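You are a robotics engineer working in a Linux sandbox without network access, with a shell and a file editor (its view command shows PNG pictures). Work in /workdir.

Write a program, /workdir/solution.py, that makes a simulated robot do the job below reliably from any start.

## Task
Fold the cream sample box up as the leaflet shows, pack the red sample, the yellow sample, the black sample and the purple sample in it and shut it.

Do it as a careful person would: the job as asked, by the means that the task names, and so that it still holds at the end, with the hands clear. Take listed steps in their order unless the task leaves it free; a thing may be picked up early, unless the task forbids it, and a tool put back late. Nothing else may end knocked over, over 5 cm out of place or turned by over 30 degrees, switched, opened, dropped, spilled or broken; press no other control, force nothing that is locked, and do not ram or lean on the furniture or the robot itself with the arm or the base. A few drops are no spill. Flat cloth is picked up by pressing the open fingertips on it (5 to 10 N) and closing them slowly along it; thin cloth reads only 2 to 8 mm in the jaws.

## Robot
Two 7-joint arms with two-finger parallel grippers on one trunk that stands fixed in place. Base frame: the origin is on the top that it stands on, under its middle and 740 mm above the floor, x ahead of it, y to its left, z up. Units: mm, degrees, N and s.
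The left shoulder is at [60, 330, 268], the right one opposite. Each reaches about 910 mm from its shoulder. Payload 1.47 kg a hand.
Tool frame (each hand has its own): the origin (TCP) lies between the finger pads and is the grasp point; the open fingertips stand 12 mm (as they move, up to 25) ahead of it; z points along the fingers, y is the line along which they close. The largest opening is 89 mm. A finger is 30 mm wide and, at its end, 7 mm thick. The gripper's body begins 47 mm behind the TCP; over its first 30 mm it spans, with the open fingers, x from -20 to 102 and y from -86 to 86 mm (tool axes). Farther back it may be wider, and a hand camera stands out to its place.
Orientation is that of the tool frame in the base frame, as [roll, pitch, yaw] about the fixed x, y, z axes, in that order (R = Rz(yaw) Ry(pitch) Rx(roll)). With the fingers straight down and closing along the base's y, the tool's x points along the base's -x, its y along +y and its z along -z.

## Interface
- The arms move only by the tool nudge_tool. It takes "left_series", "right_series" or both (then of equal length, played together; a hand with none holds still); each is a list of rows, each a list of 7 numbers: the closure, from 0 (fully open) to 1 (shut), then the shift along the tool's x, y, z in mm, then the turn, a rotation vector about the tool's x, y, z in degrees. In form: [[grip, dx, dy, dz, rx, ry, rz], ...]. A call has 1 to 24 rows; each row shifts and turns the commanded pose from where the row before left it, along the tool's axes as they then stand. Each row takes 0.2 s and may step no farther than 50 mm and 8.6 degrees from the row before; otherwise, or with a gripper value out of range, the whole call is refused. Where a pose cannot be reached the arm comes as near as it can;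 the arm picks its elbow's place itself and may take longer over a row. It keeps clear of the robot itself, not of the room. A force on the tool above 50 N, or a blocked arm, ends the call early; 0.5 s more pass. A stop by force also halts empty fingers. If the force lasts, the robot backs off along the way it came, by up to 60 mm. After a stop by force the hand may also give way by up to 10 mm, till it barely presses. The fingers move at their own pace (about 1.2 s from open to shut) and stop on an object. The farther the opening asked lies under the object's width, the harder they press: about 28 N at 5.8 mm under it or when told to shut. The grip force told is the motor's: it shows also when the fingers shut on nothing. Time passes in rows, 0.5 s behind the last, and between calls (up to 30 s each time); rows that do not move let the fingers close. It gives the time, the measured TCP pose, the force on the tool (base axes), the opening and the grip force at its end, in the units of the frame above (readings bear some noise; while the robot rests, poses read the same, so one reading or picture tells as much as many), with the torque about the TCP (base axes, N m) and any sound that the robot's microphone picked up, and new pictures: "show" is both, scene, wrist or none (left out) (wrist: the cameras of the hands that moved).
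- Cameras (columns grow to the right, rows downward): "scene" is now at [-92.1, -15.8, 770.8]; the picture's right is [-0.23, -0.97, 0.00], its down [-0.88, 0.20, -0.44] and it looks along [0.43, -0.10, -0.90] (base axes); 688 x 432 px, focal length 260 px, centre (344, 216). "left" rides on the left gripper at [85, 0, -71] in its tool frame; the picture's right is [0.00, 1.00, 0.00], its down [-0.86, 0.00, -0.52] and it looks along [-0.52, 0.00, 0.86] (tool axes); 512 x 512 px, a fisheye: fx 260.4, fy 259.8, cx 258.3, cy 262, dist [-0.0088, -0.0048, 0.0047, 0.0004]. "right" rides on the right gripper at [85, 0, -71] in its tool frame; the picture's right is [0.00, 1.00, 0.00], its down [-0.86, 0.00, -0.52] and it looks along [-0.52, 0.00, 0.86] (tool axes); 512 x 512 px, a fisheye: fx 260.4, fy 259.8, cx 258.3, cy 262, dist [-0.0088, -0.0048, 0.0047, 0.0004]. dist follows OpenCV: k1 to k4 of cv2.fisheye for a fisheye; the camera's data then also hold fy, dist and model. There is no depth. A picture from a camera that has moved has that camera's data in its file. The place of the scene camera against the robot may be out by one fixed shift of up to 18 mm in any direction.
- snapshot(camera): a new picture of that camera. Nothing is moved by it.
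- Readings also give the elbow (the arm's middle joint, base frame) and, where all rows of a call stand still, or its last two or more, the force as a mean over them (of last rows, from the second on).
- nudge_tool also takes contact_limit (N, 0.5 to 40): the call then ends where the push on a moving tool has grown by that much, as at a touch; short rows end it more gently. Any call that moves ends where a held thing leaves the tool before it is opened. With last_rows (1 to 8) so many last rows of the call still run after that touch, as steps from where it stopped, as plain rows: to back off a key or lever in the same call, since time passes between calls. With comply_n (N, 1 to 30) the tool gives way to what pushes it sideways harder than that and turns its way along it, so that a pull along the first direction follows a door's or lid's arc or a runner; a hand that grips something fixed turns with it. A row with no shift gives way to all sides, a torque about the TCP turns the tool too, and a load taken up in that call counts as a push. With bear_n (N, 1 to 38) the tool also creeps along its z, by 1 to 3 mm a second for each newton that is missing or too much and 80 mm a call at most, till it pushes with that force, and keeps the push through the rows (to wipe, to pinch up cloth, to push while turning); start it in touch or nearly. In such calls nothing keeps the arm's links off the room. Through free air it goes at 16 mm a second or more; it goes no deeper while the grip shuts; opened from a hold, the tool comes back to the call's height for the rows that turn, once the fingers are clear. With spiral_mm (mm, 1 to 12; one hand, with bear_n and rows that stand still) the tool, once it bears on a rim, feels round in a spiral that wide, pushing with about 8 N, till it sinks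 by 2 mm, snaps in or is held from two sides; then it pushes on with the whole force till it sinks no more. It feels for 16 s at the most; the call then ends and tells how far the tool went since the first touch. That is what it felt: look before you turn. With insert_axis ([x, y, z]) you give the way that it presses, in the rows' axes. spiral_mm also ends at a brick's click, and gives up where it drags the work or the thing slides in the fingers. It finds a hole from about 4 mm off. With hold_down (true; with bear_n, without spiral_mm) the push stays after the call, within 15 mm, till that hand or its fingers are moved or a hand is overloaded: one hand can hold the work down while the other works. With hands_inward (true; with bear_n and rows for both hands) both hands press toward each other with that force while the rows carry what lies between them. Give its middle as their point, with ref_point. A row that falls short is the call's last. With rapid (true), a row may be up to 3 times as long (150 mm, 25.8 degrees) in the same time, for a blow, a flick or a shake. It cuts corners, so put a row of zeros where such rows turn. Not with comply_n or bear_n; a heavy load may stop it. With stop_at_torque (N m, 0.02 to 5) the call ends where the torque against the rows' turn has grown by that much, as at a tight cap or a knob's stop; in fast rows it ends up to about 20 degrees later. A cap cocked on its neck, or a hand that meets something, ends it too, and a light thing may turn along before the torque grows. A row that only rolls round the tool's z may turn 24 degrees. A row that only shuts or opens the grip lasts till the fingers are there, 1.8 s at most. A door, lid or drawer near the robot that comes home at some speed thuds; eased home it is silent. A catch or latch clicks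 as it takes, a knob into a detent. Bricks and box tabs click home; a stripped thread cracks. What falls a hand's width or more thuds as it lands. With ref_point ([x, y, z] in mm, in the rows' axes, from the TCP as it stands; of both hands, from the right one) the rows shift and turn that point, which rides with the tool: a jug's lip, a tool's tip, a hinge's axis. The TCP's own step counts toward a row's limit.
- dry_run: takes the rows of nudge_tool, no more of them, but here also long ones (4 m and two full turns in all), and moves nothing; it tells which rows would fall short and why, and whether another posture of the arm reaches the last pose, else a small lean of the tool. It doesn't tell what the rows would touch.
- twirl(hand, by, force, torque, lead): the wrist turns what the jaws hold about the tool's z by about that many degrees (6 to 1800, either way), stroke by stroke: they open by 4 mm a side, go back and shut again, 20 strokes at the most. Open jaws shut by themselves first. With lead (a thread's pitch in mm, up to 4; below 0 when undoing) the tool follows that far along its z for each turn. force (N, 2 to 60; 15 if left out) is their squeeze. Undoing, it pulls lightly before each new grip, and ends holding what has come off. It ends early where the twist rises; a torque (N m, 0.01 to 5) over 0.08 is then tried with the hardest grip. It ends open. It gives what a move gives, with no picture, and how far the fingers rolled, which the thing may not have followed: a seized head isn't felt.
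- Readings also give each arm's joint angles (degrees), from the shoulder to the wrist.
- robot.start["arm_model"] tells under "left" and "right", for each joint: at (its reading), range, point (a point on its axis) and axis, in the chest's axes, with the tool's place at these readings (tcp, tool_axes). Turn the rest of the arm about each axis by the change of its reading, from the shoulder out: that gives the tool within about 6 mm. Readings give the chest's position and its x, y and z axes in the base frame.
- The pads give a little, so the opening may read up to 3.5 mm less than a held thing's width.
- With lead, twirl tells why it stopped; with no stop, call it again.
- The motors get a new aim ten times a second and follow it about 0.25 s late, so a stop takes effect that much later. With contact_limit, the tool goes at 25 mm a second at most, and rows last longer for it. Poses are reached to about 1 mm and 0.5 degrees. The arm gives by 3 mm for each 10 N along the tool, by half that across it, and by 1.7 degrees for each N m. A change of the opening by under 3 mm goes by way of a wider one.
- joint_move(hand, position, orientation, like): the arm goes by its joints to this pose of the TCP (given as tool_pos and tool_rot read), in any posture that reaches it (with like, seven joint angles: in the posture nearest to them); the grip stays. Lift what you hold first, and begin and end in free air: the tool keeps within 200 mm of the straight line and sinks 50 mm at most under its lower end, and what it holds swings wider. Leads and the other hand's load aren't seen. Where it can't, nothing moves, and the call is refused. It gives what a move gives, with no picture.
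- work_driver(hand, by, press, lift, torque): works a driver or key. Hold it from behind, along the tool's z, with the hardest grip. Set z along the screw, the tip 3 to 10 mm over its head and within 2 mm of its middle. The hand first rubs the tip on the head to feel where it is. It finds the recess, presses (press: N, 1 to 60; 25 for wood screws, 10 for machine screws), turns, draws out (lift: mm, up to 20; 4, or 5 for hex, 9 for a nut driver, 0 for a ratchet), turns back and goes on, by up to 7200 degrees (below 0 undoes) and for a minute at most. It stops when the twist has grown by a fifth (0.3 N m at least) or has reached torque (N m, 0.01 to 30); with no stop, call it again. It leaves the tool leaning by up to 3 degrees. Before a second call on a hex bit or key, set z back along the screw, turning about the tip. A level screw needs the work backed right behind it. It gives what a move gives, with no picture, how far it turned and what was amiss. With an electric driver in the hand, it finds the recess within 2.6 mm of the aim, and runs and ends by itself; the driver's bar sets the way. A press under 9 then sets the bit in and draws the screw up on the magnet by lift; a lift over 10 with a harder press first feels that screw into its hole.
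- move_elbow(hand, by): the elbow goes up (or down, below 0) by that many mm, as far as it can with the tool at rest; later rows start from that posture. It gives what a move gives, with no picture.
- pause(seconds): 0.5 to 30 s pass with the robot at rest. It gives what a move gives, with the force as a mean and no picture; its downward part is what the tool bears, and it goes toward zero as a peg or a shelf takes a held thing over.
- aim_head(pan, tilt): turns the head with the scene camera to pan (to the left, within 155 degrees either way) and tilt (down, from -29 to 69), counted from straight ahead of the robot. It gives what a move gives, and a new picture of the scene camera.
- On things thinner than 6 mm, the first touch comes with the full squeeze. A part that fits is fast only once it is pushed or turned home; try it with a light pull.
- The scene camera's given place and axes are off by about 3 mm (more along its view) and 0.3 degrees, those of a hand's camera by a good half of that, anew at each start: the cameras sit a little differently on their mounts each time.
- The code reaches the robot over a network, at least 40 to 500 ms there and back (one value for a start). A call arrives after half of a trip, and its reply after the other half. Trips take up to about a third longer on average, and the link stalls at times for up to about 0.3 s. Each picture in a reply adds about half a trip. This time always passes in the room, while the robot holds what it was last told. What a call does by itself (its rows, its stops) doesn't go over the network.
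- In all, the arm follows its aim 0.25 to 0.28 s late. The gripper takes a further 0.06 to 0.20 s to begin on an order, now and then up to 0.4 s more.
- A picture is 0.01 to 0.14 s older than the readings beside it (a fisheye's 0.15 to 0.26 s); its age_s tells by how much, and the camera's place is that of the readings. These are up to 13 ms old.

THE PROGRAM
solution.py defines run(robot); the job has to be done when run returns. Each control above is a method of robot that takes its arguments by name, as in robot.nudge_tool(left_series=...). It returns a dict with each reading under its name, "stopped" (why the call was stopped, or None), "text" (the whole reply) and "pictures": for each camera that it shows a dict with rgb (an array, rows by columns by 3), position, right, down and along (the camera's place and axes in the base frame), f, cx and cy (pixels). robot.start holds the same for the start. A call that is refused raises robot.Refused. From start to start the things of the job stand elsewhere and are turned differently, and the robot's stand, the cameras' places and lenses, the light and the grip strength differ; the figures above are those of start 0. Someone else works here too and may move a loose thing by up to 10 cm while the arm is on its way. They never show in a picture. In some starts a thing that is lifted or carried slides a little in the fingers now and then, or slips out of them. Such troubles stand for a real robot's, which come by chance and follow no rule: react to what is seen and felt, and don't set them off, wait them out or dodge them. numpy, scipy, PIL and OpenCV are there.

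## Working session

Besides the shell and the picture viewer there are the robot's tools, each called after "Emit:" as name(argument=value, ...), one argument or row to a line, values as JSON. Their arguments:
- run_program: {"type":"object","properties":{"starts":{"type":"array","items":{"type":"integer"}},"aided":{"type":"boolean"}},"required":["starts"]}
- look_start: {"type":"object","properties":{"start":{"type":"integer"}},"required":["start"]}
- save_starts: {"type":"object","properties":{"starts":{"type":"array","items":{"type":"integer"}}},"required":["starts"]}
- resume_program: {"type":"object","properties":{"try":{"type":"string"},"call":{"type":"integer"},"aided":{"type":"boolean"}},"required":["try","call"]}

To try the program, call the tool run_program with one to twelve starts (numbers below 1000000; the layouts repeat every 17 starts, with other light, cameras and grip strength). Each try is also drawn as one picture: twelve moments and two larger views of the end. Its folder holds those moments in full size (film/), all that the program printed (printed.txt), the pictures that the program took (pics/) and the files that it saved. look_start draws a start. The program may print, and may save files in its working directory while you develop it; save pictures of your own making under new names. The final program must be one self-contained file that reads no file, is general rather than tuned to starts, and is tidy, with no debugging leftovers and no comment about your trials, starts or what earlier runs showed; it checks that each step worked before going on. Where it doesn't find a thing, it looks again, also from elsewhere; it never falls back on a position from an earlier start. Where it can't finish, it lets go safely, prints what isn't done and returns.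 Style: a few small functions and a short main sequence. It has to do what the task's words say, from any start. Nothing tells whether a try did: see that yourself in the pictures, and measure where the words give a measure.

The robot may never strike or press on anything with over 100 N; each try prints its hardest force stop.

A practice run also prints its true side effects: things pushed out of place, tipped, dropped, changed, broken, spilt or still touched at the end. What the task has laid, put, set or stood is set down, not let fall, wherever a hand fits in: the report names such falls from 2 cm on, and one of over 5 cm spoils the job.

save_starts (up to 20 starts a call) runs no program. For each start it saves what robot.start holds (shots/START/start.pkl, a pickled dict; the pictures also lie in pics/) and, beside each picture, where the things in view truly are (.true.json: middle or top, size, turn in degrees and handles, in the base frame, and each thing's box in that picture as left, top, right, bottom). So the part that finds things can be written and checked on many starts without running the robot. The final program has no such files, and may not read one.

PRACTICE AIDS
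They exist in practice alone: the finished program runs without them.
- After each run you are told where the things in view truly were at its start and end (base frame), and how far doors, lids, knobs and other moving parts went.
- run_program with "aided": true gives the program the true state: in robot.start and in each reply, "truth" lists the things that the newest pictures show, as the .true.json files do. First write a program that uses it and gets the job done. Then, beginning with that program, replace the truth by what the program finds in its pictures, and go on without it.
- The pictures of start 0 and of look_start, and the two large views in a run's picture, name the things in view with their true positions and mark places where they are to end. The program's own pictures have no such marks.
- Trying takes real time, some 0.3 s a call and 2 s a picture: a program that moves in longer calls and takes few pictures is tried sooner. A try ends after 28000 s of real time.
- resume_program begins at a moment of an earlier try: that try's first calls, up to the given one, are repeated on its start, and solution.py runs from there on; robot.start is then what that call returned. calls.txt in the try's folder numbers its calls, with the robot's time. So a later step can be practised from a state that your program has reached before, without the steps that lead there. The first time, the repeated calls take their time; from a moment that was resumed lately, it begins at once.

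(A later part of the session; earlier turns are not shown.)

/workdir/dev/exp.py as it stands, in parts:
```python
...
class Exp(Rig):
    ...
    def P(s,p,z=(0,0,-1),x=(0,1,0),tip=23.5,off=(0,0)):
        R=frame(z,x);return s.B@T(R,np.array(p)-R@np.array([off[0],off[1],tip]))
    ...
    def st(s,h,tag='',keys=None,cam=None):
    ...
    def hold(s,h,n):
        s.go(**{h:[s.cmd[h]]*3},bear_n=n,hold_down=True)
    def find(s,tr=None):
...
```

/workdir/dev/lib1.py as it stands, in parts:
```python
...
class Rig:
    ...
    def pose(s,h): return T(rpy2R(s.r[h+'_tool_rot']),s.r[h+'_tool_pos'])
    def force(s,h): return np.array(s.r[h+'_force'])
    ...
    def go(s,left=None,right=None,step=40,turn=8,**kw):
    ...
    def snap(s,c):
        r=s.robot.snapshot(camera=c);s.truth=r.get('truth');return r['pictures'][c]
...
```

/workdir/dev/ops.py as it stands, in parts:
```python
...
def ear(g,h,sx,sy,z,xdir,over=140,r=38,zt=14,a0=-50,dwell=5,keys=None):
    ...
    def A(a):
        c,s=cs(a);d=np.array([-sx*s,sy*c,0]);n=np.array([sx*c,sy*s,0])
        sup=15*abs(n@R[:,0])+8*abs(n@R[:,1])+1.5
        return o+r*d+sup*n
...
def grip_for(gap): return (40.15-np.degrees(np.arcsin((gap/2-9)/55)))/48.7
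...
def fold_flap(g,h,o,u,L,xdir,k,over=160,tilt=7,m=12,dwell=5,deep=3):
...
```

```bash
cd /workdir/runs; cat 038_start7/printed.txt | cut -c1-170; tail -22 038_start7/calls.txt; grep -E "^#" 038_start7/log.txt | cut -c1-120
```

```text
flat r [ 57.  -47.1  49.5] e [-1.   0.4  1.4] F [ 1.9 -0.6  4. ] fw=90.9 iw=49.3 lfe=93.6 ls=82.8 rfe=93.2 rs=83.4 wt=35.2 
   gap 44.5 0.1
135 r [ 55.8 -53.9  36.7] e [-2.1  2.1  3.3] F [ 1.5 -0.1  7.6] fw=89.9 iw=88.0 lfe=91.9 ls=83.0 rfe=92.1 rs=83.4 wt=35.5 
   gap 28.8 4.8
165 r [ 55.6 -58.   35.9] e [-2.2  4.4  2.5] F [-2.8  7.5  0.1] fw=88.5 iw=102.6 lfe=89.3 ls=83.8 rfe=89.3 rs=83.8 wt=32.9 
   gap 23.5 16.7
180 r [ 55.7 -60.3  35.6] e [-2.2  5.1  2.5] F [0.4 6.5 3.2] fw=89.1 iw=111.8 lfe=89.5 ls=84.9 rfe=89.5 rs=84.9 wt=32.7 
   gap 19.8 17.1
down1 r [ 55.2 -62.6  30.6] e [-2.6  1.4  5.6] F [ 2.4 -4.4 12.7] fw=90.4 iw=122.2 lfe=89.9 ls=87.0 rfe=89.9 rs=87.0 wt=42.8 
   gap 13.4 8.5
down2 r [ 54.4 -63.   26. ] e [-3.4  0.9  6. ] F [ 2.3 -4.  13.4] fw=90.5 iw=122.5 lfe=89.9 ls=87.2 rfe=89.9 rs=87.2 wt=48.1 
   gap 12.2 10.2
over l [-69.9 -55.   60.2] e [-0.1 -0.   2.1] F [-0.2  0.2  8.7] fw=90.5 iw=121.0 lfe=89.9 ls=87.7 rfe=89.9 rs=87.7 wt=55.4 
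   gap 10.7 6.3
press l [-68.8 -53.7  55.3] e [0.6 1.2 5.1] F [-2.4 -1.4 14.8] fw=90.6 iw=120.2 lfe=90.0 ls=87.7 rfe=90.0 rs=87.7 wt=57.5 
   gap 10.0 5.1
press l [-68.6 -53.2  53.3] e [0.7 1.6 6.1] F [-4.2 -1.5 19. ] fw=90.5 iw=119.8 lfe=90.0 ls=87.8 rfe=90.0 rs=87.8 wt=58.3 
   gap 10.0 4.6
press l [-68.1 -53.3  52.6] e [1.2 1.6 8.4] F [-4.9 -2.5 23.7] fw=90.6 iw=119.5 lfe=90.0 ls=87.9 rfe=90.0 rs=87.9 wt=59.2 
   gap 9.7 4.4
press l [-67.9 -53.1  52.1] e [ 1.3  1.8 10.9] F [-6.7 -4.3 29.8] fw=90.5 iw=118.7 lfe=90.0 ls=87.9 rfe=90.0 rs=87.9 wt=60.8 
   gap 9.3 3.6
press l [-67.6 -52.1  50.2] e [ 1.7  2.8 12. ] F [-7.7 -4.8 37.9] fw=90.5 iw=106.4 lfe=90.0 ls=88.5 rfe=90.0 rs=88.5 wt=73.8 
   gap 9.8 3.9
up l [-68.4 -56.4  79.8] e [0. 0. 0.] F [ 0.9 -0.9  0.8] fw=89.9 iw=109.7 lfe=89.6 ls=88.6 rfe=89.6 rs=88.6 wt=70.2 
   gap 9.8 3.9
free r [ 69.4 -65.7  57.7] e [  9.4  -1.2 -12.4] F [  2.    2.3 -22.3] fw=52.0 iw=71.2 lfe=84.9 ls=86.9 rfe=86.2 rs=88.5 wt=37.8 
   gap 35.5 0.1
121 235.7 s snapshot
122 236.1 s snapshot
123 238.6 s nudge_tool
124 243.0 s nudge_tool
125 244.8 s nudge_tool
126 246.0 s nudge_tool
127 247.5 s nudge_tool
128 247.8 s snapshot
129 250.4 s nudge_tool
130 251.8 s nudge_tool
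131 253.8 s nudge_tool
132 256.0 s nudge_tool
133 257.6 s nudge_tool
134 258.8 s nudge_tool
135 260.0 s nudge_tool
136 261.2 s nudge_tool
137 262.4 s nudge_tool
138 263.7 s nudge_tool
139 263.9 s snapshot
140 265.6 s nudge_tool
141 267.0 s nudge_tool
142 267.3 s snapshot
#1 snapshot {'camera': 'right'} t=None STOP=None
#2 nudge_tool {'right_series': 7} t=238.6 STOP=None
#3 nudge_tool {'right_series': 18} t=243.0 STOP=None
#4 nudge_tool {'right_series': 5} t=244.8 STOP=None
#5 nudge_tool {'right_series': 2} t=246.0 STOP=None
#6 nudge_tool {'right_series': 1} t=247.5 STOP=None
#7 snapshot {'camera': 'right'} t=None STOP=None
#8 nudge_tool {'right_series': 5} t=250.4 STOP=None
#9 nudge_tool {'right_series': 3} t=251.8 STOP=None
#10 nudge_tool {'left_series': 2} t=253.8 STOP=None
#11 nudge_tool {'left_series': 7} t=256.0 STOP=None
#12 nudge_tool {'left_series': 4} t=257.6 STOP=None
#13 nudge_tool {'left_series': 2} t=258.8 STOP=None
#14 nudge_tool {'left_series': 2} t=260.0 STOP=None
#15 nudge_tool {'left_series': 2} t=261.2 STOP=None
#16 nudge_tool {'left_series': 2} t=262.4 STOP=None
#17 nudge_tool {'left_series': 2} t=263.7 STOP=None
#18 snapshot {'camera': 'right'} t=None STOP=None
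#19 nudge_tool {'right_series': 1} t=265.6 STOP=None
#20 nudge_tool {'right_series': 3} t=267.0 STOP=None
#21 snapshot {'camera': 'right'} t=None STOP=None
```

```bash
cd /workdir/runs; sed -n '/^#9 /,/^#18 /p' 038_start7/log.txt | grep -vE "\|" | sed -E 's/ q\[.*//' | cut -c1-140; echo;  grep -vE "\|" 046_start7/log.txt | sed -E 's/ q\[.*//' | cut -c1-140 | tail -32
```

```text
#9 nudge_tool {'right_series': 3} t=251.8 STOP=None
    l [349.1, 62.4, 29.5] [176.2, 15.5, -5.5] F[-0.6, 2.5, 30.4] g0.0
    r [235.4, 16.3, 49.5] [179.9, -0.4, 85.6] F[-4.2, -2.0, 13.4] g12.2
#10 nudge_tool {'left_series': 2} t=253.8 STOP=None
    l [349.5, 66.8, 80.0] [177.5, 17.7, -4.8] F[0.3, 0.1, 0.0] g0.0
    r [235.0, 16.5, 48.0] [180.0, -0.5, 85.7] F[-3.2, 0.7, 9.5] g11.3
#11 nudge_tool {'left_series': 7} t=256.0 STOP=None
    l [253.3, 146.8, 82.6] [162.6, -0.1, -4.2] F[0.2, 0.2, 8.7] g0.0
    r [234.3, 12.3, 41.9] [-179.9, 1.5, 85.6] F[0.3, 1.0, -0.1] g10.7
#12 nudge_tool {'left_series': 4} t=257.6 STOP=None
    l [254.5, 146.0, 77.6] [161.8, -0.3, -4.3] F[-1.2, 2.5, 14.8] g0.0
    r [234.1, 10.9, 39.6] [-179.6, 2.6, 85.4] F[1.7, -1.8, -4.1] g10.0
#13 nudge_tool {'left_series': 2} t=258.8 STOP=None
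    l [254.9, 145.9, 75.6] [161.5, -0.4, -4.3] F[-1.2, 4.3, 19.0] g0.0
    r [234.1, 10.4, 38.2] [-179.5, 2.9, 85.3] F[1.5, -1.6, -6.9] g10.0
#14 nudge_tool {'left_series': 2} t=260.0 STOP=None
    l [254.8, 145.4, 74.9] [161.4, -0.3, -4.3] F[-2.1, 5.1, 23.7] g0.0
    r [234.0, 9.9, 37.6] [-179.4, 3.0, 85.2] F[1.1, -1.9, -8.6] g9.7
#15 nudge_tool {'left_series': 2} t=261.2 STOP=None
    l [255.0, 145.2, 74.4] [161.4, -0.3, -4.4] F[-3.8, 7.0, 29.8] g0.0
    r [234.0, 9.6, 37.2] [-179.3, 3.1, 85.2] F[1.1, -2.2, -7.6] g9.3
#16 nudge_tool {'left_series': 2} t=262.4 STOP=None
    l [256.0, 144.8, 72.5] [161.3, -0.4, -4.4] F[-4.2, 8.0, 37.9] g0.0
    r [234.1, 9.2, 36.1] [-179.1, 3.2, 85.0] F[4.0, -1.6, -12.0] g9.8
#17 nudge_tool {'left_series': 2} t=263.7 STOP=None
    l [251.9, 145.3, 102.3] [163.0, 0.1, -4.3] F[-1.0, -0.8, 0.8] g0.0
    r [234.8, 15.1, 44.0] [179.9, -0.1, 85.8] F[0.3, 0.0, 0.7] g9.8
#18 snapshot {'camera': 'right'} t=None STOP=None

#6 nudge_tool {'left_series': 7} t=236.2 STOP=None
    l [248.8, 138.9, 83.3] [163.2, 0.0, -3.7] F[0.4, 0.9, 0.4] g0.0
    r [236.5, 2.0, 32.5] [179.7, 0.2, 86.1] F[-0.6, -0.7, -1.0] g11.5
#7 nudge_tool {'left_series': 3} t=237.6 STOP=None
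    l [250.5, 139.1, 79.3] [163.2, 0.0, -3.7] F[-0.6, -0.9, 0.2] g0.0
    r [236.5, 2.0, 32.5] [179.7, 0.2, 86.2] F[0.2, -1.6, -0.1] g11.5
#8 nudge_tool {'left_series': 2} t=238.8 STOP=None
    l [249.1, 139.0, 75.9] [163.2, -0.1, -3.7] F[0.8, -1.7, 0.3] g0.0
    r [236.5, 2.0, 32.5] [179.7, 0.2, 86.1] F[0.2, 0.4, 0.5] g11.5
#9 nudge_tool {'left_series': 2} t=240.0 STOP=None
    l [249.5, 138.9, 75.1] [163.6, 0.0, -3.7] F[-1.1, 1.6, 7.6] g0.0
    r [236.4, 2.0, 32.4] [179.7, 0.2, 86.2] F[-0.4, -0.1, 0.4] g11.3
#10 nudge_tool {'left_series': 2} t=241.2 STOP=None
    l [249.9, 138.4, 74.4] [163.5, -0.1, -3.7] F[-1.6, 3.3, 14.1] g0.0
    r [236.2, 1.9, 32.4] [179.7, 0.2, 86.2] F[-1.0, 0.4, -0.3] g10.4
#11 nudge_tool {'left_series': 2} t=242.4 STOP=None
    l [250.1, 138.5, 73.9] [163.3, -0.1, -3.7] F[-2.5, 4.7, 21.4] g0.0
    r [236.3, 1.8, 32.3] [179.8, 0.3, 86.1] F[-1.0, 0.7, 0.4] g9.9
#12 nudge_tool {'left_series': 2} t=243.6 STOP=None
    l [250.3, 138.5, 73.6] [163.2, -0.1, -3.7] F[-4.3, 7.0, 29.0] g0.0
    r [236.4, 1.7, 32.2] [179.8, 0.4, 86.1] F[-0.5, -0.9, 0.4] g9.9
#13 nudge_tool {'left_series': 1} t=244.6 STOP=None
    l [249.1, 138.1, 102.7] [163.6, -0.1, -3.6] F[0.5, 0.1, 0.7] g0.0
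    r [236.9, 2.0, 32.7] [179.6, 0.1, 86.2] F[0.2, 0.6, -0.5] g9.9
#14 snapshot {'camera': 'right'} t=None STOP=None
#15 nudge_tool {'right_series': 1} t=246.6 STOP=None
    l [249.0, 138.0, 102.6] [163.6, 0.0, -3.6] F[-0.1, -0.5, 0.4] g0.0
    r [236.7, 1.7, 32.6] [179.6, 0.2, 86.1] F[0.7, 0.1, 0.5] g36.5
#16 nudge_tool {'right_series': 4} t=248.2 STOP=None
    l [251.4, 137.2, 112.0] [161.7, -0.6, -3.7] F[-3.3, 3.3, 21.0] g0.0
    r [233.5, -4.7, 80.8] [-178.7, 4.8, 85.6] F[2.3, -4.0, -22.0] g37.1
#17 snapshot {'camera': 'right'} t=None STOP=None
```

```bash
cd /workdir/dev
cat > t1.py <<'E'
def run(robot):
    g=Exp(robot);g.snap('right');g.find(g.truth);P=g.P;h='right';xdir=(-1,0,0)
    g.grip['right']=grip_for(12);g.grip['left']=1
    def S(t,cam=None,h='right'): g.st(h,t,['front wall','wall top','inner','side'],cam=cam);print('   gap',g.r['right_finger_gap'],g.r['right_finger_force'],g.force('right'))
    g.go(right=[(P((58,-63,20),(0,0,-1),xdir),grip_for(15)),P((58,-63,9),(0,0,-1),xdir)],step=4);S('deep')
    g.go(right=[(None,grip_for(11))]);S('light')
    L=lambda x,y,z:g.P((x,y,z),(0.3,0,-1),(0,1,0))
    g.cmd['left']=g.pose('left')
    g.go(left=[L(-10,42,65),L(-70,-58,65)],step=30)
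    g.go(left=[L(-70,-58,48)],step=5);S('press',h='left')
    for k in range(8):
        f=g.force('left')[2]
        if f>43 or 'click' in g.r['text']:break
        g.r=g.robot.nudge_tool(left_series=[[1,0,0,min(1.2,(46-f)/8),0,0,0]]*2);S('press',h='left')
    g.r=g.robot.pause(seconds=4);S('wait',h='left')
    g.cmd['left']=g.pose('left')
    g.go(left=[L(-70,-58,70),L(-150,-30,120)]);S('up',h='left')
    g.go(right=[(None,0.6)]);S('open',cam='right')
E
./mk
```

```text
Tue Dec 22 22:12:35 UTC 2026
```

Emit:
resume_program(
  try="038_start7",
  call=130,
  aided=true,
)

```text
start 7: the program ran to its end; ended at 275 s after 14 calls; force stops 0; side effects: sample box front is still touched; sample box inner is still touched; picture: runs/048_start7/film.png
truly, at the start (base frame, mm): cream sample box middle [163.0, 130.0, 2.0], turned -98.0 degrees; red sample middle [189.0, -238.0, 18.0], turned -11.0 degrees; cream sample box inside top [165.0, 130.0, 3.0], turned -98.0 degrees; yellow sample middle [264.0, -252.0, 18.0], turned -11.0 degrees; black sample middle [203.0, -163.0, 18.0], turned -11.0 degrees; purple sample middle [278.0, -177.0, 18.0], turned -11.0 degrees; blue work t-shirt middle [592.0, -533.0, 48.0], its own corners (two of the hem, then the upper outer ends) [[498.0, -541.0, 8.0], [602.0, -513.0, 6.0], [512.0, -662.0, 16.0], [523.0, -473.0, 5.0]], the middle of its top edge [703.0, -565.0, 8.0], 12% lying open; cream sample box lid flap middle [413.0, 94.0, 2.0], turned to 0.0 degrees (shut 90.0, open 0.0); cream sample box right lid wing middle [324.0, 8.0, 2.0], turned to 0.0 degrees (shut 90.0, open 0.0); cream sample box lid middle [335.0, 106.0, 2.0], turned to -0.0 degrees (shut 90.0, open 0.0); white laundry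 tub middle [600.0, -555.0, 45.0], turned -90.0 degrees; cream sample box left lid wing middle [351.0, 203.0, 2.0], turned to 0.0 degrees (shut 90.0, open 0.0); cream sample box right back ear middle [236.0, 10.0, 2.0], turned to 0.0 degrees (shut 90.0, open 0.0); cream sample box back wall middle [252.0, 118.0, 2.0], turned to -0.0 degrees (shut 90.0, open 0.0); cream sample box left back ear middle [266.0, 225.0, 2.0], turned to 0.0 degrees (shut 90.0, open 0.0); folded blue work t-shirt middle [189.0, -564.0, 29.0], turned -89.0 degrees
truly, at the end (base frame, mm): cream sample box middle [291.0, 66.0, 2.0], turned -95.0 degrees; red sample middle [189.0, -238.0, 18.0], turned -11.0 degrees; cream sample box inside top [293.0, 66.0, 3.0], turned -95.0 degrees; yellow sample middle [264.0, -252.0, 18.0], turned -11.0 degrees; black sample middle [203.0, -163.0, 18.0], turned -11.0 degrees; purple sample middle [278.0, -177.0, 18.0], turned -11.0 degrees; cream sample box right side middle [283.0, -21.0, 24.0], turned to 88.2 degrees (shut 90.0, open 0.0); cream sample box inner wall middle [241.0, 70.0, 34.0], turned to 93.4 degrees (shut 90.0, open 0.0); cream sample box front wall middle [223.0, 72.0, 24.0], turned to 86.0 degrees (shut 90.0, open 0.0); cream sample box wall top middle [224.0, 72.0, 49.0], turned to 50.2 degrees (shut 90.0, open 0.0); cream sample box left side middle [299.0, 153.0, 24.0], turned to 88.1 degrees (shut 90.0, open 0.0); cream sample box right back ear middle [367.0, -41.0, 24.0], turned to -28.3 degrees (shut 90.0, open 0.0); cream sample box back wall middle [380.0, 58.0, 2.0], turned to 0.0 degrees (shut 90.0, open 0.0); cream sample box left back ear middle [385.0, 158.0, 24.0], turned to -30.7 degrees (shut 90.0, open 0.0);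 sample board middle [234.0, -207.0, 4.0], turned -11.0 degrees; cream sample box right lid wing middle [457.0, -48.0, 2.0], turned to 0.1 degrees (shut 90.0, open 0.0)
truly, parts that move: cream sample box lid flap turns from 90 (shut) to 0 (open) degrees: 0 at the start, 0 to 0 on the way, 0 at the end; cream sample box right lid wing turns from 90 (shut) to 0 (open) degrees: 0 at the start, 0 to 0.2 on the way, 0.1 at the end; cream sample box lid turns from 90 (shut) to 0 (open) degrees: -0 at the start, -0.3 to -0 on the way, -0.3 at the end; cream sample box left lid wing turns from 90 (shut) to 0 (open) degrees: 0 at the start, 0 to 0.1 on the way, 0.1 at the end; cream sample box right back ear turns from 90 (shut) to 0 (open) degrees: 0 at the start, -56.7 to 0.3 on the way, -28.3 at the end; cream sample box back wall turns from 90 (shut) to 0 (open) degrees: -0 at the start, -0 to 3 on the way, 0 at the end; cream sample box left back ear turns from 90 (shut) to 0 (open) degrees: 0 at the start, -48.9 to 0.5 on the way, -30.7 at the end; cream sample box left side turns from 90 (shut) to 0 (open) degrees: 0 at the start, 0 to 152.9 on the way, 88.1 at the end
deep r [ 60.2 -60.9   4.5] e [ 2.1  2.1 -4.5] F [0.9 2.4 4.3] fw=90.5 iw=121.9 ls=87.7 rs=87.7 wt=50.7 
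   gap 14.0 2.2 [ 2.3 -1.1  4.3]
light r [ 60.4 -61.5   4.2] e [ 2.4  1.4 -4.8] F [1.  3.  4.2] fw=90.6 iw=122.1 ls=87.7 rs=87.7 wt=52.4 
   gap 12.9 8.7 [ 2.9 -1.3  4.2]
press l [-71.2 -58.3  52. ] e [-1.1 -0.3  4. ] F [-4.8 -4.  13.3] fw=90.5 iw=119.3 ls=87.8 rs=87.8 wt=57.5 
   gap 11.2 6.0 [-0.4  0.7  4.3]
press l [-70.8 -57.6  50.9] e [-0.8  0.5  2.9] F [-5.8 -3.1 15.1] fw=90.5 iw=109.7 ls=88.2 rs=88.2 wt=68.5 
   gap 10.9 5.3 [ 0.  -0.1  5.4]
press l [-69.9 -56.9  50.8] e [0.2 1.1 2.8] F [-8.2 -4.1 21.6] fw=90.5 iw=109.6 ls=88.3 rs=88.3 wt=68.6 
   gap 10.9 5.2 [-0.3 -0.4  5.7]
press l [-69.5 -56.7  50.7] e [0.5 1.4 2.7] F [-12.2  -5.3  28.5] fw=90.5 iw=109.6 ls=88.3 rs=88.3 wt=68.6 
   gap 10.9 5.2 [-0.3 -2.3  5.3]
press l [-69.  -56.9  50.5] e [1.  1.2 2.5] F [-13.6  -6.7  36.7] fw=90.6 iw=109.5 ls=88.3 rs=88.3 wt=68.7 
   gap 10.9 5.4 [ 0.4 -1.3  5.8]
press l [-68.8 -56.7  50.4] e [1.1 1.4 2.4] F [-16.2  -8.8  43.6] fw=90.6 iw=109.5 ls=88.3 rs=88.3 wt=68.7 
   gap 10.9 4.9 [ 0.2 -2.4  5.9]
wait l [-68.1 -55.6  50.6] e [1.8 2.5 2.6] F [-14.1  -8.3  42.1] fw=90.6 iw=109.5 ls=88.3 rs=88.3 wt=68.7 
   gap 10.9 4.6 [ 0.3 -3.4  6.7]
up l [-148.5  -35.1  105.8] e [0. 0. 0.] F [ 0.4  0.1 -0.3] fw=89.9 iw=110.3 ls=88.3 rs=88.3 wt=68.3 
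   gap 10.4 4.4 [-0.5 -2.2  6.2]
open r [ 61.2 -62.8   4.7] e [0. 0. 0.] F [ 0.6 -0.   1.7] fw=86.0 iw=93.4 ls=88.1 rs=88.2 wt=50.2 
   gap 36.6 0.3 [-0.1 -0.6  1.7]
```

```bash
cd /workdir/dev; cat > t1.py <<'E'
def run(robot):
    g=Exp(robot);g.snap('right');g.find(g.truth);P=g.P;h='right';xdir=(-1,0,0)
    g.grip['right']=grip_for(11);g.grip['left']=1
    def S(t,cam=None,h='right'): g.st(h,t,['front wall','wall top','inner','side'],cam=cam);print('   gap',g.r['right_finger_gap'],g.r['right_finger_force'],g.force('right'))
    L=lambda x,y,z:g.P((x,y,z),(0.3,0,-1),(0,1,0))
    g.go(right=[(None,grip_for(7.5))]);S('firm',h='left')
    for k in range(8):
        f=g.force('left')[2]
        if f>41 or 'click' in g.r['text']:break
        g.r=g.robot.nudge_tool(left_series=[[1,0,0,min(1.2,(46-f)/8),0,0,0]]*2);S('press',h='left')
    g.r=g.robot.pause(seconds=3);S('wait',h='left')
    g.cmd['left']=g.pose('left')
    g.go(left=[L(-70,-58,70),L(-150,-30,120)]);S('up',h='left')
    g.go(right=[(None,0.6)]);S('open',cam='right')
E
./mk; tail -16 ../runs/048_start7/calls.txt | head -9
```

```text
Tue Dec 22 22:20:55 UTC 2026
129 250.4 s nudge_tool
130 251.8 s nudge_tool
131 252.1 s snapshot
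132 254.9 s nudge_tool
133 256.1 s nudge_tool
134 259.1 s nudge_tool
135 260.3 s nudge_tool
136 261.5 s nudge_tool
137 262.8 s nudge_tool
```

Emit:
resume_program(
  try="048_start7",
  call=138,
  aided=true,
)

```text
start 7: the program ran to its end; ended at 276 s after 8 calls; force stops 0; side effects: none; picture: runs/049_start7/film.png
truly, at the start (base frame, mm): cream sample box middle [163.0, 130.0, 2.0], turned -98.0 degrees; red sample middle [189.0, -238.0, 18.0], turned -11.0 degrees; cream sample box inside top [165.0, 130.0, 3.0], turned -98.0 degrees; yellow sample middle [264.0, -252.0, 18.0], turned -11.0 degrees; black sample middle [203.0, -163.0, 18.0], turned -11.0 degrees; purple sample middle [278.0, -177.0, 18.0], turned -11.0 degrees; blue work t-shirt middle [592.0, -533.0, 48.0], its own corners (two of the hem, then the upper outer ends) [[498.0, -541.0, 8.0], [602.0, -513.0, 6.0], [512.0, -662.0, 16.0], [523.0, -473.0, 5.0]], the middle of its top edge [703.0, -565.0, 8.0], 12% lying open; cream sample box lid flap middle [413.0, 94.0, 2.0], turned to 0.0 degrees (shut 90.0, open 0.0); cream sample box right lid wing middle [324.0, 8.0, 2.0], turned to 0.0 degrees (shut 90.0, open 0.0); cream sample box lid middle [335.0, 106.0, 2.0], turned to -0.0 degrees (shut 90.0, open 0.0); white laundry tub middle [600.0, -555.0, 45.0], turned -90.0 degrees; cream sample box left lid wing middle [351.0, 203.0, 2.0], turned to 0.0 degrees (shut 90.0, open 0.0); cream sample box right back ear middle [236.0, 10.0, 2.0], turned to 0.0 degrees (shut 90.0, open 0.0); cream sample box back wall middle [252.0, 118.0, 2.0], turned to -0.0 degrees (shut 90.0, open 0.0); cream sample box left back ear middle [266.0, 225.0, 2.0], turned to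 0.0 degrees (shut 90.0, open 0.0); folded blue work t-shirt middle [189.0, -564.0, 29.0], turned -89.0 degrees
truly, at the end (base frame, mm): cream sample box middle [303.0, 65.0, 2.0], turned -95.0 degrees; red sample middle [189.0, -238.0, 18.0], turned -11.0 degrees; cream sample box inside top [304.0, 65.0, 3.0], turned -95.0 degrees; yellow sample middle [264.0, -252.0, 18.0], turned -11.0 degrees; black sample middle [203.0, -163.0, 18.0], turned -11.0 degrees; purple sample middle [278.0, -177.0, 18.0], turned -11.0 degrees; cream sample box right front ear middle [234.0, 12.0, 24.0], turned to 89.6 degrees (shut 90.0, open 0.0); cream sample box front wall middle [236.0, 70.0, 24.0], turned to 89.3 degrees (shut 90.0, open 0.0); cream sample box inner wall middle [243.0, 70.0, 25.0], turned to 92.7 degrees (shut 90.0, open 0.0); cream sample box wall top middle [239.0, 70.0, 47.0], turned to 86.4 degrees (shut 90.0, open 0.0); cream sample box right side middle [295.0, -22.0, 24.0], turned to 89.1 degrees (shut 90.0, open 0.0); cream sample box left front ear middle [244.0, 128.0, 24.0], turned to 89.6 degrees (shut 90.0, open 0.0); cream sample box left side middle [310.0, 151.0, 24.0], turned to 89.1 degrees (shut 90.0, open 0.0); cream sample box right back ear middle [379.0, -41.0, 24.0], turned to -28.3 degrees (shut 90.0, open 0.0); cream sample box back wall middle [392.0, 57.0, 2.0], turned to -0.0 degrees (shut 90.0, open 0.0); cream sample box left back ear middle [396.0, 157.0, 24.0], turned to -30.7 degrees (shut 90.0, open 0.0)
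truly, parts that move: cream sample box lid flap turns from 90 (shut) to 0 (open) degrees: 0 at the start, 0 to 0 on the way, 0 at the end; cream sample box right lid wing turns from 90 (shut) to 0 (open) degrees: 0 at the start, 0 to 0 on the way, 0 at the end; cream sample box lid turns from 90 (shut) to 0 (open) degrees: -0 at the start, -0 to -0 on the way, -0 at the end; cream sample box left lid wing turns from 90 (shut) to 0 (open) degrees: 0 at the start, 0 to 0 on the way, 0 at the end; cream sample box right back ear turns from 90 (shut) to 0 (open) degrees: 0 at the start, -28.4 to 0 on the way, -28.3 at the end; cream sample box back wall turns from 90 (shut) to 0 (open) degrees: -0 at the start, -0.1 to 0.8 on the way, -0 at the end; cream sample box left back ear turns from 90 (shut) to 0 (open) degrees: 0 at the start, -30.7 to 0 on the way, -30.7 at the end; cream sample box right front ear turns from 90 (shut) to 0 (open) degrees: 89.9 at the start, 89.6 to 90.1 on the way, 89.6 at the end
firm l [-70.1 -55.9  50.8] e [0.3 0.1 0. ] F [-12.1  -4.5  28.1] fw=90.5 iw=109.6 ls=88.3 rs=88.3 wt=68.6 
   gap 10.7 10.3 [-0.1 -1.1  5.8]
press l [-69.9 -55.8  50.7] e [ 0.4  0.2 -0.1] F [-11.2  -6.4  33.2] fw=90.5 iw=109.6 ls=88.3 rs=88.3 wt=68.7 
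   gap 10.7 9.8 [ 1.2 -1.5  5. ]
press l [-69.7 -55.6  50.5] e [ 0.7  0.6 -0.3] F [-16.8  -9.1  44. ] fw=90.6 iw=109.6 ls=88.3 rs=88.3 wt=68.7 
   gap 10.7 10.4 [ 0.1 -2.1  5.7]
wait l [-69.1 -55.1  50.5] e [ 1.2  1.  -0.3] F [-14.3  -8.   42.6] fw=90.6 iw=109.8 ls=88.3 rs=88.3 wt=68.7 
   gap 10.5 9.9 [ 1.1 -3.3  6.4]
up l [-148.6  -34.1  106. ] e [0. 0. 0.] F [-0.   0.2  0.5] fw=89.6 iw=92.4 ls=89.1 rs=89.2 wt=88.2  heard: click, click
   gap 9.4 7.6 [-1.1 -3.2  7.2]
open r [ 60.5 -63.2   4.4] e [0. 0. 0.] F [0.1 0.2 0.6] fw=89.3 iw=92.7 ls=89.1 rs=89.1 wt=86.4 
   gap 36.2 0.1 [ 0.2 -0.1  0.6]
```

```bash
cd /workdir/dev
ls ../runs/043_start7 ../runs/049_start7; tail -3 ../runs/049_start7/calls.txt; cat ../runs/043_start7/printed.txt | cut -c1-140; for r in 043 044; do sed -n '/^def run/,$p' ../runs/${r}_start7/solution.py 2>/dev/null; done
```

```text
../runs/043_start7:
calls.txt
film
film.png
log.txt
pics
printed.txt
solution.py

../runs/049_start7:
calls.txt
film
film.png
log.txt
pics
printed.txt
solution.py
144 273.6 s nudge_tool
145 275.6 s nudge_tool
146 275.9 s snapshot
[300.8  62.6]
seek 4 5.5 -0.9 5.4 0.5044063531418814
pass1 r [93.8 -1.  39.3] e [ 4.4 -0.9  1. ] F [ 9.3 -3.2  6.8] b=([301.0, 63.0, 1.0], -94.0, 0) rfe=0.0 rs=53.3 
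back r [145.8   0.    3.5] e [0. 0. 0.] F [-0.4  0.9  0.3] b=([301.0, 63.0, 2.0], -93.0, 0) rfe=0.0 rs=23.9 
pass2 r [72.7 -0.  25.4] e [ 1.8 -0.  -0.6] F [4.5 1.4 1.4] b=([301.0, 62.0, 2.0], -94.0, 0) rfe=-0.1 rs=132.2 
over r [66.3  0.1 18.5] e [4.5 0.1 7. ] F [16.7 -5.3 21.8] b=([301.0, 63.0, 1.0], -94.0, 0) rfe=-25.6 rs=146.9 
max r [63.4  0.6 13.6] e [1.8 0.5 2.1] F [ 7.5 -2.1  8.9] b=([301.0, 63.0, 1.0], -94.0, 0) rfe=-70.6 rs=158.3 
rest r [106.   -0.1  67.3] e [0. 0. 0.] F [ 0.3  0.4 -0.2] b=([301.0, 62.0, 2.0], -94.0, 0) rfe=-37.8 rs=91.8 
[300.8  62.4]
ear30 r [  82.  -104.1   13.9] e [0. 0. 0.] F [0.8 0.  0.7] b=([301.0, 62.0, 2.0], -94.0, 0) rfe=25.8 rs=92.0 
earmax r [ 56.4 -35.4  13.9] e [ 0.2 -0.5  0.2] F [-0.7  1.1  0.1] b=([301.0, 62.0, 2.0], -94.0, 0) rfe=156.0 rs=81.4 
earrest r [ 63.1 -98.5  69.7] e [0. 0. 0.] F [ 0.2 -0.4  0.2] b=([301.0, 62.0, 2.0], -94.0, 0) rfe=91.0 rs=81.4 
push r [99.2 -0.1 29.2] e [ 6.5  0.  -0.3] F [17.2  2.   7.9] rfe=91.0 rs=92.0 
rest r [106.3  -0.4  66.6] e [0. 0. 0.] F [ 0.1 -0.3  0.8] rfe=91.0 rs=92.0 
def run(robot):
    g=Exp(robot);g.snap('left');g.find(g.truth);P=g.P
    g.go(left=[P((-92,10,80),(0.1,0,-1))],right=[P((58,10,40),(-0.2,0,-1))])
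    g.go(left=[(P((-55,10,80),(0.15,0,-1)),1),P((-55,10,4),(0.15,0,-1))],right=[P((120,0,60),(-0.2,0,-1))]);g.hold('left',25)
    g.snap('right');print(g.find(g.truth)[:2,3])
    fold_flap(g,'right',(86.5,0),(1,0),45,(0,1,0),['box','right side','right front'])
    print(g.find(g.truth)[:2,3])
    ear(g,'right',1,-1,(-0.2,0,-1),(0,1,0),over=155,dwell=4,a0=-65,keys=['box','right side','right front'])
    nudge_side(g,'right',1)
def run(robot):
    g=Exp(robot);g.snap('right');g.find(g.truth);P=g.P;h='right';xdir=(-1,0,0)
    g.go(left=[P((-55,10,60),(0.15,0,-1))],right=[P((110,-20,90),(-0.1,0,-1))])
    g.go(right=[P((90,-120,90),(0,0.12,-1),(-1,1,0)),P((0,-150,70),(0,0.12,-1),(-1,0,0))])
    g.go(left=[P((0,42,60),(0.05,-0.3,-1))]);g.go(left=[P((0,42,5),(0.05,-0.3,-1))],step=20);g.hold('left',28)
    g.snap('right');print(g.find(g.truth)[:2,3])
    front_lift(g,h,xdir)
    def S(t,cam=None,h='right'): g.st(h,t,['front','side','wall top','inner'],cam=cam);print('   gap',g.r['right_finger_gap'],g.r['right_finger_force'])
    W=lambda y,z,x=0:g.P((x,y,z),(0,0,-1),xdir)
    print(g.find(g.truth)[:2,3])
    roll3(g,h,xdir)
    g.go(**{h:[W(-64,25)]},step=2);S('down1')
    g.go(**{h:[W(-64,20)]},step=2);S('down2')
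    g.go(**{h:[W(-64,15)]},step=2);S('down3')
    g.go(**{h:[(None,1)]});S('hard')
    g.go(**{h:[W(-64,10)]},step=2);S('down4',h)
    g.go(**{h:[(None,0.6)]});g.go(**{h:[W(-64,70)]},step=20);S('free',h)
```

```bash
cd /workdir/dev; cat > t1.py <<'E'
def run(robot):
    g=Exp(robot);g.snap('right');g.find(g.truth);P=g.P;X=(-1,0,0);Y=(0,1,0)
    g.grip['right']=0.6;g.grip['left']=1
    K=['box','back','lid']
    g.go(right=[P((58,-63,20),(0,0,-1),X),(None,grip_for(7)),(None,grip_for(7))])
    ear(g,'left',-1,1,(0.2,0,-1),Y,over=150,dwell=4,a0=-55,keys=['box','left back'])
    g.go(right=[(None,0.6)]);g.go(right=[P((58,-63,80),(0,0,-1),X),P((130,20,80),(-0.2,0,-1),Y)],left=[P((-55,-30,70),(0.15,0,-1))])
    g.go(left=[P((-55,-30,4),(0.15,0,-1))],step=20);g.hold('left',12)
    g.snap('right');g.find(g.truth)
    ear(g,'right',1,1,(-0.2,0,-1),Y,over=150,dwell=4,a0=-55,keys=['box','right back'])
    g.cmd['left']=g.pose('left')
    g.go(left=[P((-55,-30,80),(0.15,0,-1)),P((-60,135,80),(0.2,0,-1)),P((-60,135,30),(0.2,0,-1))],right=[P((130,130,80),(-0.2,0,-1))])
    g.go(left=[P((-60,135,4),(0.2,0,-1))],step=20);g.hold('left',22)
    g.go(right=[P((25,290,70),(0,-0.12,-1),X)])
    g.snap('scene');g.find(g.truth)
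    fold_flap(g,'right',(25,234.1),(0,1),42,X,['box','lid'],over=172,deep=2)
    g.go(right=[P((130,260,80),(-0.1,0,-1),(-1,1,0)),P((130,188,70),(-0.1,0,-1),Y)])
    g.snap('scene');g.find(g.truth)
    fold_flap(g,'right',(82,188),(1,0),37.5,Y,['box','lid'],over=150,deep=1,m=10)
    g.cmd['left']=g.pose('left')
    g.go(left=[P((-60,135,70),(0.2,0,-1)),P((-130,188,70),(0.1,0,-1))]);g.go(right=[P((40,175,70),(-0.2,0,-1))])
    g.go(right=[P((40,175,4),(-0.2,0,-1))],step=20);g.hold('right',22)
    g.snap('scene');g.find(g.truth)
    fold_flap(g,'left',(-82,188),(-1,0),37.5,Y,['box','lid'],over=150,deep=1,m=10)
    g.cmd['right']=g.pose('right')
    g.go(right=[P((40,175,80),(-0.2,0,-1)),P((150,175,120),(-0.2,0,-1))],left=[P((-150,175,120),(0.2,0,-1))]);g.A('end')
E
./mk
```

```text
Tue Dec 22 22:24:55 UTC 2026
```

Emit:
resume_program(
  try="049_start7",
  call=146,
  aided=true,
)

```text
start 7: the program ran to its end; ended at 415 s after 71 calls; force stops 0; side effects: none; picture: runs/050_start7/film.png
truly, at the start (base frame, mm): cream sample box middle [163.0, 130.0, 2.0], turned -98.0 degrees; red sample middle [189.0, -238.0, 18.0], turned -11.0 degrees; cream sample box inside top [165.0, 130.0, 3.0], turned -98.0 degrees; yellow sample middle [264.0, -252.0, 18.0], turned -11.0 degrees; black sample middle [203.0, -163.0, 18.0], turned -11.0 degrees; purple sample middle [278.0, -177.0, 18.0], turned -11.0 degrees; blue work t-shirt middle [592.0, -533.0, 48.0], its own corners (two of the hem, then the upper outer ends) [[498.0, -541.0, 8.0], [602.0, -513.0, 6.0], [512.0, -662.0, 16.0], [523.0, -473.0, 5.0]], the middle of its top edge [703.0, -565.0, 8.0], 12% lying open; cream sample box lid flap middle [413.0, 94.0, 2.0], turned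 to 0.0 degrees (shut 90.0, open 0.0); cream sample box right lid wing middle [324.0, 8.0, 2.0], turned to 0.0 degrees (shut 90.0, open 0.0); cream sample box lid middle [335.0, 106.0, 2.0], turned to -0.0 degrees (shut 90.0, open 0.0); white laundry tub middle [600.0, -555.0, 45.0], turned -90.0 degrees; cream sample box left lid wing middle [351.0, 203.0, 2.0], turned to 0.0 degrees (shut 90.0, open 0.0); cream sample box right back ear middle [236.0, 10.0, 2.0], turned to 0.0 degrees (shut 90.0, open 0.0); cream sample box back wall middle [252.0, 118.0, 2.0], turned to -0.0 degrees (shut 90.0, open 0.0); cream sample box left back ear middle [266.0, 225.0, 2.0], turned to 0.0 degrees (shut 90.0, open 0.0); folded blue work t-shirt middle [189.0, -564.0, 29.0], turned -89.0 degrees
truly, at the end (base frame, mm): cream sample box middle [302.0, 64.0, 2.0], turned -96.0 degrees; red sample middle [189.0, -238.0, 18.0], turned -11.0 degrees; cream sample box inside top [303.0, 64.0, 3.0], turned -96.0 degrees; yellow sample middle [264.0, -252.0, 18.0], turned -11.0 degrees; black sample middle [203.0, -163.0, 18.0], turned -11.0 degrees; purple sample middle [278.0, -177.0, 18.0], turned -11.0 degrees; cream sample box left lid wing middle [487.0, 143.0, 2.0], turned to 0.0 degrees (shut 90.0, open 0.0); cream sample box right lid wing middle [466.0, -53.0, 2.0], turned to 0.2 degrees (shut 90.0, open 0.0); cream sample box left back ear middle [370.0, 118.0, 24.0], turned to 91.3 degrees (shut 90.0, open 0.0); cream sample box right back ear middle [357.0, -4.0, 24.0], turned to 92.6 degrees (shut 90.0, open 0.0); cream sample box lid middle [474.0, 46.0, 2.0], turned to 0.0 degrees (shut 90.0, open 0.0); cream sample box lid flap middle [553.0, 37.0, 2.0], turned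 to 0.1 degrees (shut 90.0, open 0.0); cream sample box left side middle [311.0, 150.0, 24.0], turned to 89.0 degrees (shut 90.0, open 0.0); cream sample box back wall middle [390.0, 55.0, 2.0], turned to -0.0 degrees (shut 90.0, open 0.0); cream sample box right side middle [292.0, -22.0, 24.0], turned to 89.1 degrees (shut 90.0, open 0.0); sample board middle [234.0, -207.0, 4.0], turned -11.0 degrees
truly, parts that move: cream sample box lid flap turns from 90 (shut) to 0 (open) degrees: 0 at the start, 0 to 1.3 on the way, 0.1 at the end; cream sample box right lid wing turns from 90 (shut) to 0 (open) degrees: 0 at the start, -0.1 to 0.2 on the way, 0.2 at the end; cream sample box lid turns from 90 (shut) to 0 (open) degrees: -0 at the start, -0 to 0.3 on the way, 0 at the end; cream sample box left lid wing turns from 90 (shut) to 0 (open) degrees: 0 at the start, -0.2 to 1 on the way, 0 at the end; cream sample box right back ear turns from 90 (shut) to 0 (open) degrees: 0 at the start, -28.4 to 159.1 on the way, 92.6 at the end; cream sample box back wall turns from 90 (shut) to 0 (open) degrees: -0 at the start, -0.3 to 0.2 on the way, -0 at the end; cream sample box left back ear turns from 90 (shut) to 0 (open) degrees: 0 at the start, -30.7 to 156.8 on the way, 91.3 at the end; cream sample box left front ear turns from 90 (shut) to 0 (open) degrees: 90 at the start, 89.6 to 90.1 on the way, 89.6 at the end
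llw=0.5 l=0.2 lf=-0.0 rlw=0.2 
back r [ 25.2 291.2   3.8] e [0. 0. 0.] F [-0.   0.2  0. ] b=([303.0, 65.0, 2.0], -96.0, 0) llw=0.5 l=0.2 lf=-0.0 rlw=0.2 
pass2 r [ 23.9 228.8  32. ] e [-0.4  8.4  8.2] F [-3.3 11.2  6.7] b=([303.0, 65.0, 2.0], -96.0, 0) llw=0.6 l=0.3 lf=-0.0 rlw=0.2 
over r [ 19.  228.   26.2] e [-4.2 17.2 20.8] F [-2.7 17.1 20.1] b=([303.0, 65.0, 2.0], -96.0, 0) llw=1.0 l=0.3 lf=-0.0 rlw=0.2 
max r [ 18.8 227.9  26. ] e [-4.4 17.  20.6] F [-2.9 17.7 20.9] b=([302.0, 65.0, 2.0], -96.0, 0) llw=1.0 l=0.3 lf=-0.0 rlw=0.2 
rest r [ 25.2 252.1  63.7] e [0. 0. 0.] F [-0.2  0.5 -0.4] b=([302.0, 65.0, 2.0], -96.0, 0) llw=1.0 l=0.3 lf=-0.0 rlw=0.2 
seek 4 4.0 -1.3 2.5 0.8044063531418821
seek 8 7.7 -2.2 3.8 0.9044063531418836
pass1 r [ 81.8 187.3  32.3] e [0. 0. 0.] F [-0.1  0.2  0.4] b=([303.0, 65.0, 2.0], -96.0, 0) llw=1.0 l=0.2 lf=-0.0 rlw=-0.1 
back r [134.1 188.6   4.4] e [0. 0. 0.] F [-0.   0.1 -0.6] b=([303.0, 65.0, 2.0], -96.0, 0) llw=1.0 l=0.2 lf=-0.0 rlw=-0.1 
pass2 r [ 69.7 187.8  21.4] e [0. 0. 0.] F [-0.7  0.4  0.2] b=([303.0, 65.0, 2.0], -96.0, 0) llw=1.0 l=0.2 lf=0.0 rlw=-0.1 
over r [ 65.5 188.3  15.8] e [0. 0. 0.] F [ 0.9 -0.2  0.1] b=([303.0, 65.0, 2.0], -96.0, 0) llw=1.0 l=0.2 lf=0.0 rlw=-0.1 
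max r [ 65.6 188.3  15.9] e [0.2 0.  0.1] F [-0.2  0.4  0. ] b=([303.0, 65.0, 2.0], -96.0, 0) llw=1.0 l=0.2 lf=0.0 rlw=-0.0 
rest r [101.2 187.2  59.6] e [0. 0. 0.] F [-0.1  0.5  0. ] b=([303.0, 65.0, 2.0], -96.0, 0) llw=1.0 l=0.2 lf=0.0 rlw=-0.0 
seek 4 0.6 -0.4 -0.7 45.70440635314189
seek 8 0.1 -7.7 0.0 3.9044063531418836
seek 12 3.2 -10.8 12.5 3.104406353141883
pass1 l [-81.  184.9  27.5] e [0. 0. 0.] F [-0.7 -1.1  1.2] b=([302.0, 64.0, 2.0], -96.0, 0) llw=-0.0 l=0.0 lf=0.1 rlw=0.2 
back l [-132.6  191.8   12.2] e [0. 0. 0.] F [-0.3 -2.4 -3.4] b=([302.0, 64.0, 2.0], -96.0, 0) llw=-0.0 l=0.0 lf=0.1 rlw=0.2 stopped in row 8 (left hand): the arm was blocked (forearm on something outside); the comm
pass2 l [-67.1 195.3  33.6] e [0. 0. 0.] F [-0.1  0.2 -0.1] b=([302.0, 64.0, 2.0], -96.0, 0) llw=-0.0 l=0.0 lf=0.1 rlw=0.2 
over l [-64.9 187.6  16.5] e [0. 0. 0.] F [ 1.1  0.5 -0.4] b=([302.0, 64.0, 2.0], -96.0, 0) llw=-0.0 l=0.0 lf=0.1 rlw=0.2 
max l [-64.9 187.6  16.5] e [0. 0. 0.] F [ 0.2  0.1 -0.1] b=([302.0, 64.0, 2.0], -96.0, 0) llw=-0.0 l=0.0 lf=0.1 rlw=0.2 
rest l [-101.7  187.6   58.4] e [0. 0. 0.] F [-0.2 -0.4 -0.4] b=([302.0, 64.0, 2.0], -96.0, 0) llw=0.0 l=0.0 lf=0.1 rlw=0.2 
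end ([302.0, 64.0, 2.0], -96.0, 0) lbe=91 ls=89 rbe=93 rs=89
```

```bash
cd /workdir/runs/050_start7; cut -c1-125 printed.txt | head -22; grep -E "^#" log.txt | grep -v "STOP=None" | cut -c1-300
```

```text
ear30 l [-81.6 104.8  14.7] e [0. 0. 0.] F [-0.4  0.8  0. ] b=([303.0, 64.0, 2.0], -95.0, 0) lbe=26.5 
earmax l [-52.7  37.5  13.5] e [-0.1  0.5 -0.1] F [ 1.7 -0.6 -0.3] b=([302.0, 65.0, 2.0], -95.0, 0) lbe=156.8 
earrest l [-64.   98.2  69.4] e [0. 0. 0.] F [ 1.4  0.6 -0.5] b=([303.0, 65.0, 2.0], -95.0, 0) lbe=91.5 
ear30 r [ 81.1 105.2  14.6] e [0. 0. 0.] F [-0.4  0.8  0. ] b=([303.0, 64.0, 2.0], -95.0, 0) rbe=28.5 
earmax r [54.  37.9 13.8] e [-0.   0.2 -0.2] F [-0.4  0.5  0.8] b=([303.0, 64.0, 2.0], -95.0, 0) rbe=158.9 
earrest r [62.6 98.2 70.1] e [0. 0. 0.] F [-1.1 -0.5 -0.8] b=([303.0, 64.0, 2.0], -95.0, 0) rbe=92.7 
seek 4 0.2 -5.0 0.3 0.9044063531418871
seek 8 3.4 -5.6 1.0 1.2044063531418843
seek 12 5.8 -7.5 0.1 1.7044063531418843
pass1 r [ 25.3 235.6  35.8] e [0. 0. 0.] F [-0.5  0.1  1.3] b=([303.0, 65.0, 2.0], -96.0, 0) llw=0.5 l=0.2 lf=-0.0 rlw=0.2 
back r [ 25.2 291.2   3.8] e [0. 0. 0.] F [-0.   0.2  0. ] b=([303.0, 65.0, 2.0], -96.0, 0) llw=0.5 l=0.2 lf=-0.0 rlw=0.2 
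pass2 r [ 23.9 228.8  32. ] e [-0.4  8.4  8.2] F [-3.3 11.2  6.7] b=([303.0, 65.0, 2.0], -96.0, 0) llw=0.6 l=0.3 lf=-0.0 rlw=
over r [ 19.  228.   26.2] e [-4.2 17.2 20.8] F [-2.7 17.1 20.1] b=([303.0, 65.0, 2.0], -96.0, 0) llw=1.0 l=0.3 lf=-0.0 rlw=0
max r [ 18.8 227.9  26. ] e [-4.4 17.  20.6] F [-2.9 17.7 20.9] b=([302.0, 65.0, 2.0], -96.0, 0) llw=1.0 l=0.3 lf=-0.0 rlw=0.
rest r [ 25.2 252.1  63.7] e [0. 0. 0.] F [-0.2  0.5 -0.4] b=([302.0, 65.0, 2.0], -96.0, 0) llw=1.0 l=0.3 lf=-0.0 rlw=0.2 
seek 4 4.0 -1.3 2.5 0.8044063531418821
seek 8 7.7 -2.2 3.8 0.9044063531418836
pass1 r [ 81.8 187.3  32.3] e [0. 0. 0.] F [-0.1  0.2  0.4] b=([303.0, 65.0, 2.0], -96.0, 0) llw=1.0 l=0.2 lf=-0.0 rlw=-0.1 
back r [134.1 188.6   4.4] e [0. 0. 0.] F [-0.   0.1 -0.6] b=([303.0, 65.0, 2.0], -96.0, 0) llw=1.0 l=0.2 lf=-0.0 rlw=-0.1 
pass2 r [ 69.7 187.8  21.4] e [0. 0. 0.] F [-0.7  0.4  0.2] b=([303.0, 65.0, 2.0], -96.0, 0) llw=1.0 l=0.2 lf=0.0 rlw=-0.1 
over r [ 65.5 188.3  15.8] e [0. 0. 0.] F [ 0.9 -0.2  0.1] b=([303.0, 65.0, 2.0], -96.0, 0) llw=1.0 l=0.2 lf=0.0 rlw=-0.1 
max r [ 65.6 188.3  15.9] e [0.2 0.  0.1] F [-0.2  0.4  0. ] b=([303.0, 65.0, 2.0], -96.0, 0) llw=1.0 l=0.2 lf=0.0 rlw=-0.0 
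#59 nudge_tool {'left_series': 2} t=387.2 STOP=stopped in row 2 (left hand): the arm was blocked; the commanded pose is now the measured one
#60 nudge_tool {'left_series': 11} t=389.8 STOP=stopped in row 5 (left hand): the arm was blocked (forearm on something outside); the commanded pose is now the measured one
#64 nudge_tool {'left_series': 8} t=399.3 STOP=stopped in row 8 (left hand): the arm was blocked (forearm on something outside); the commanded pose is now the measured one
```

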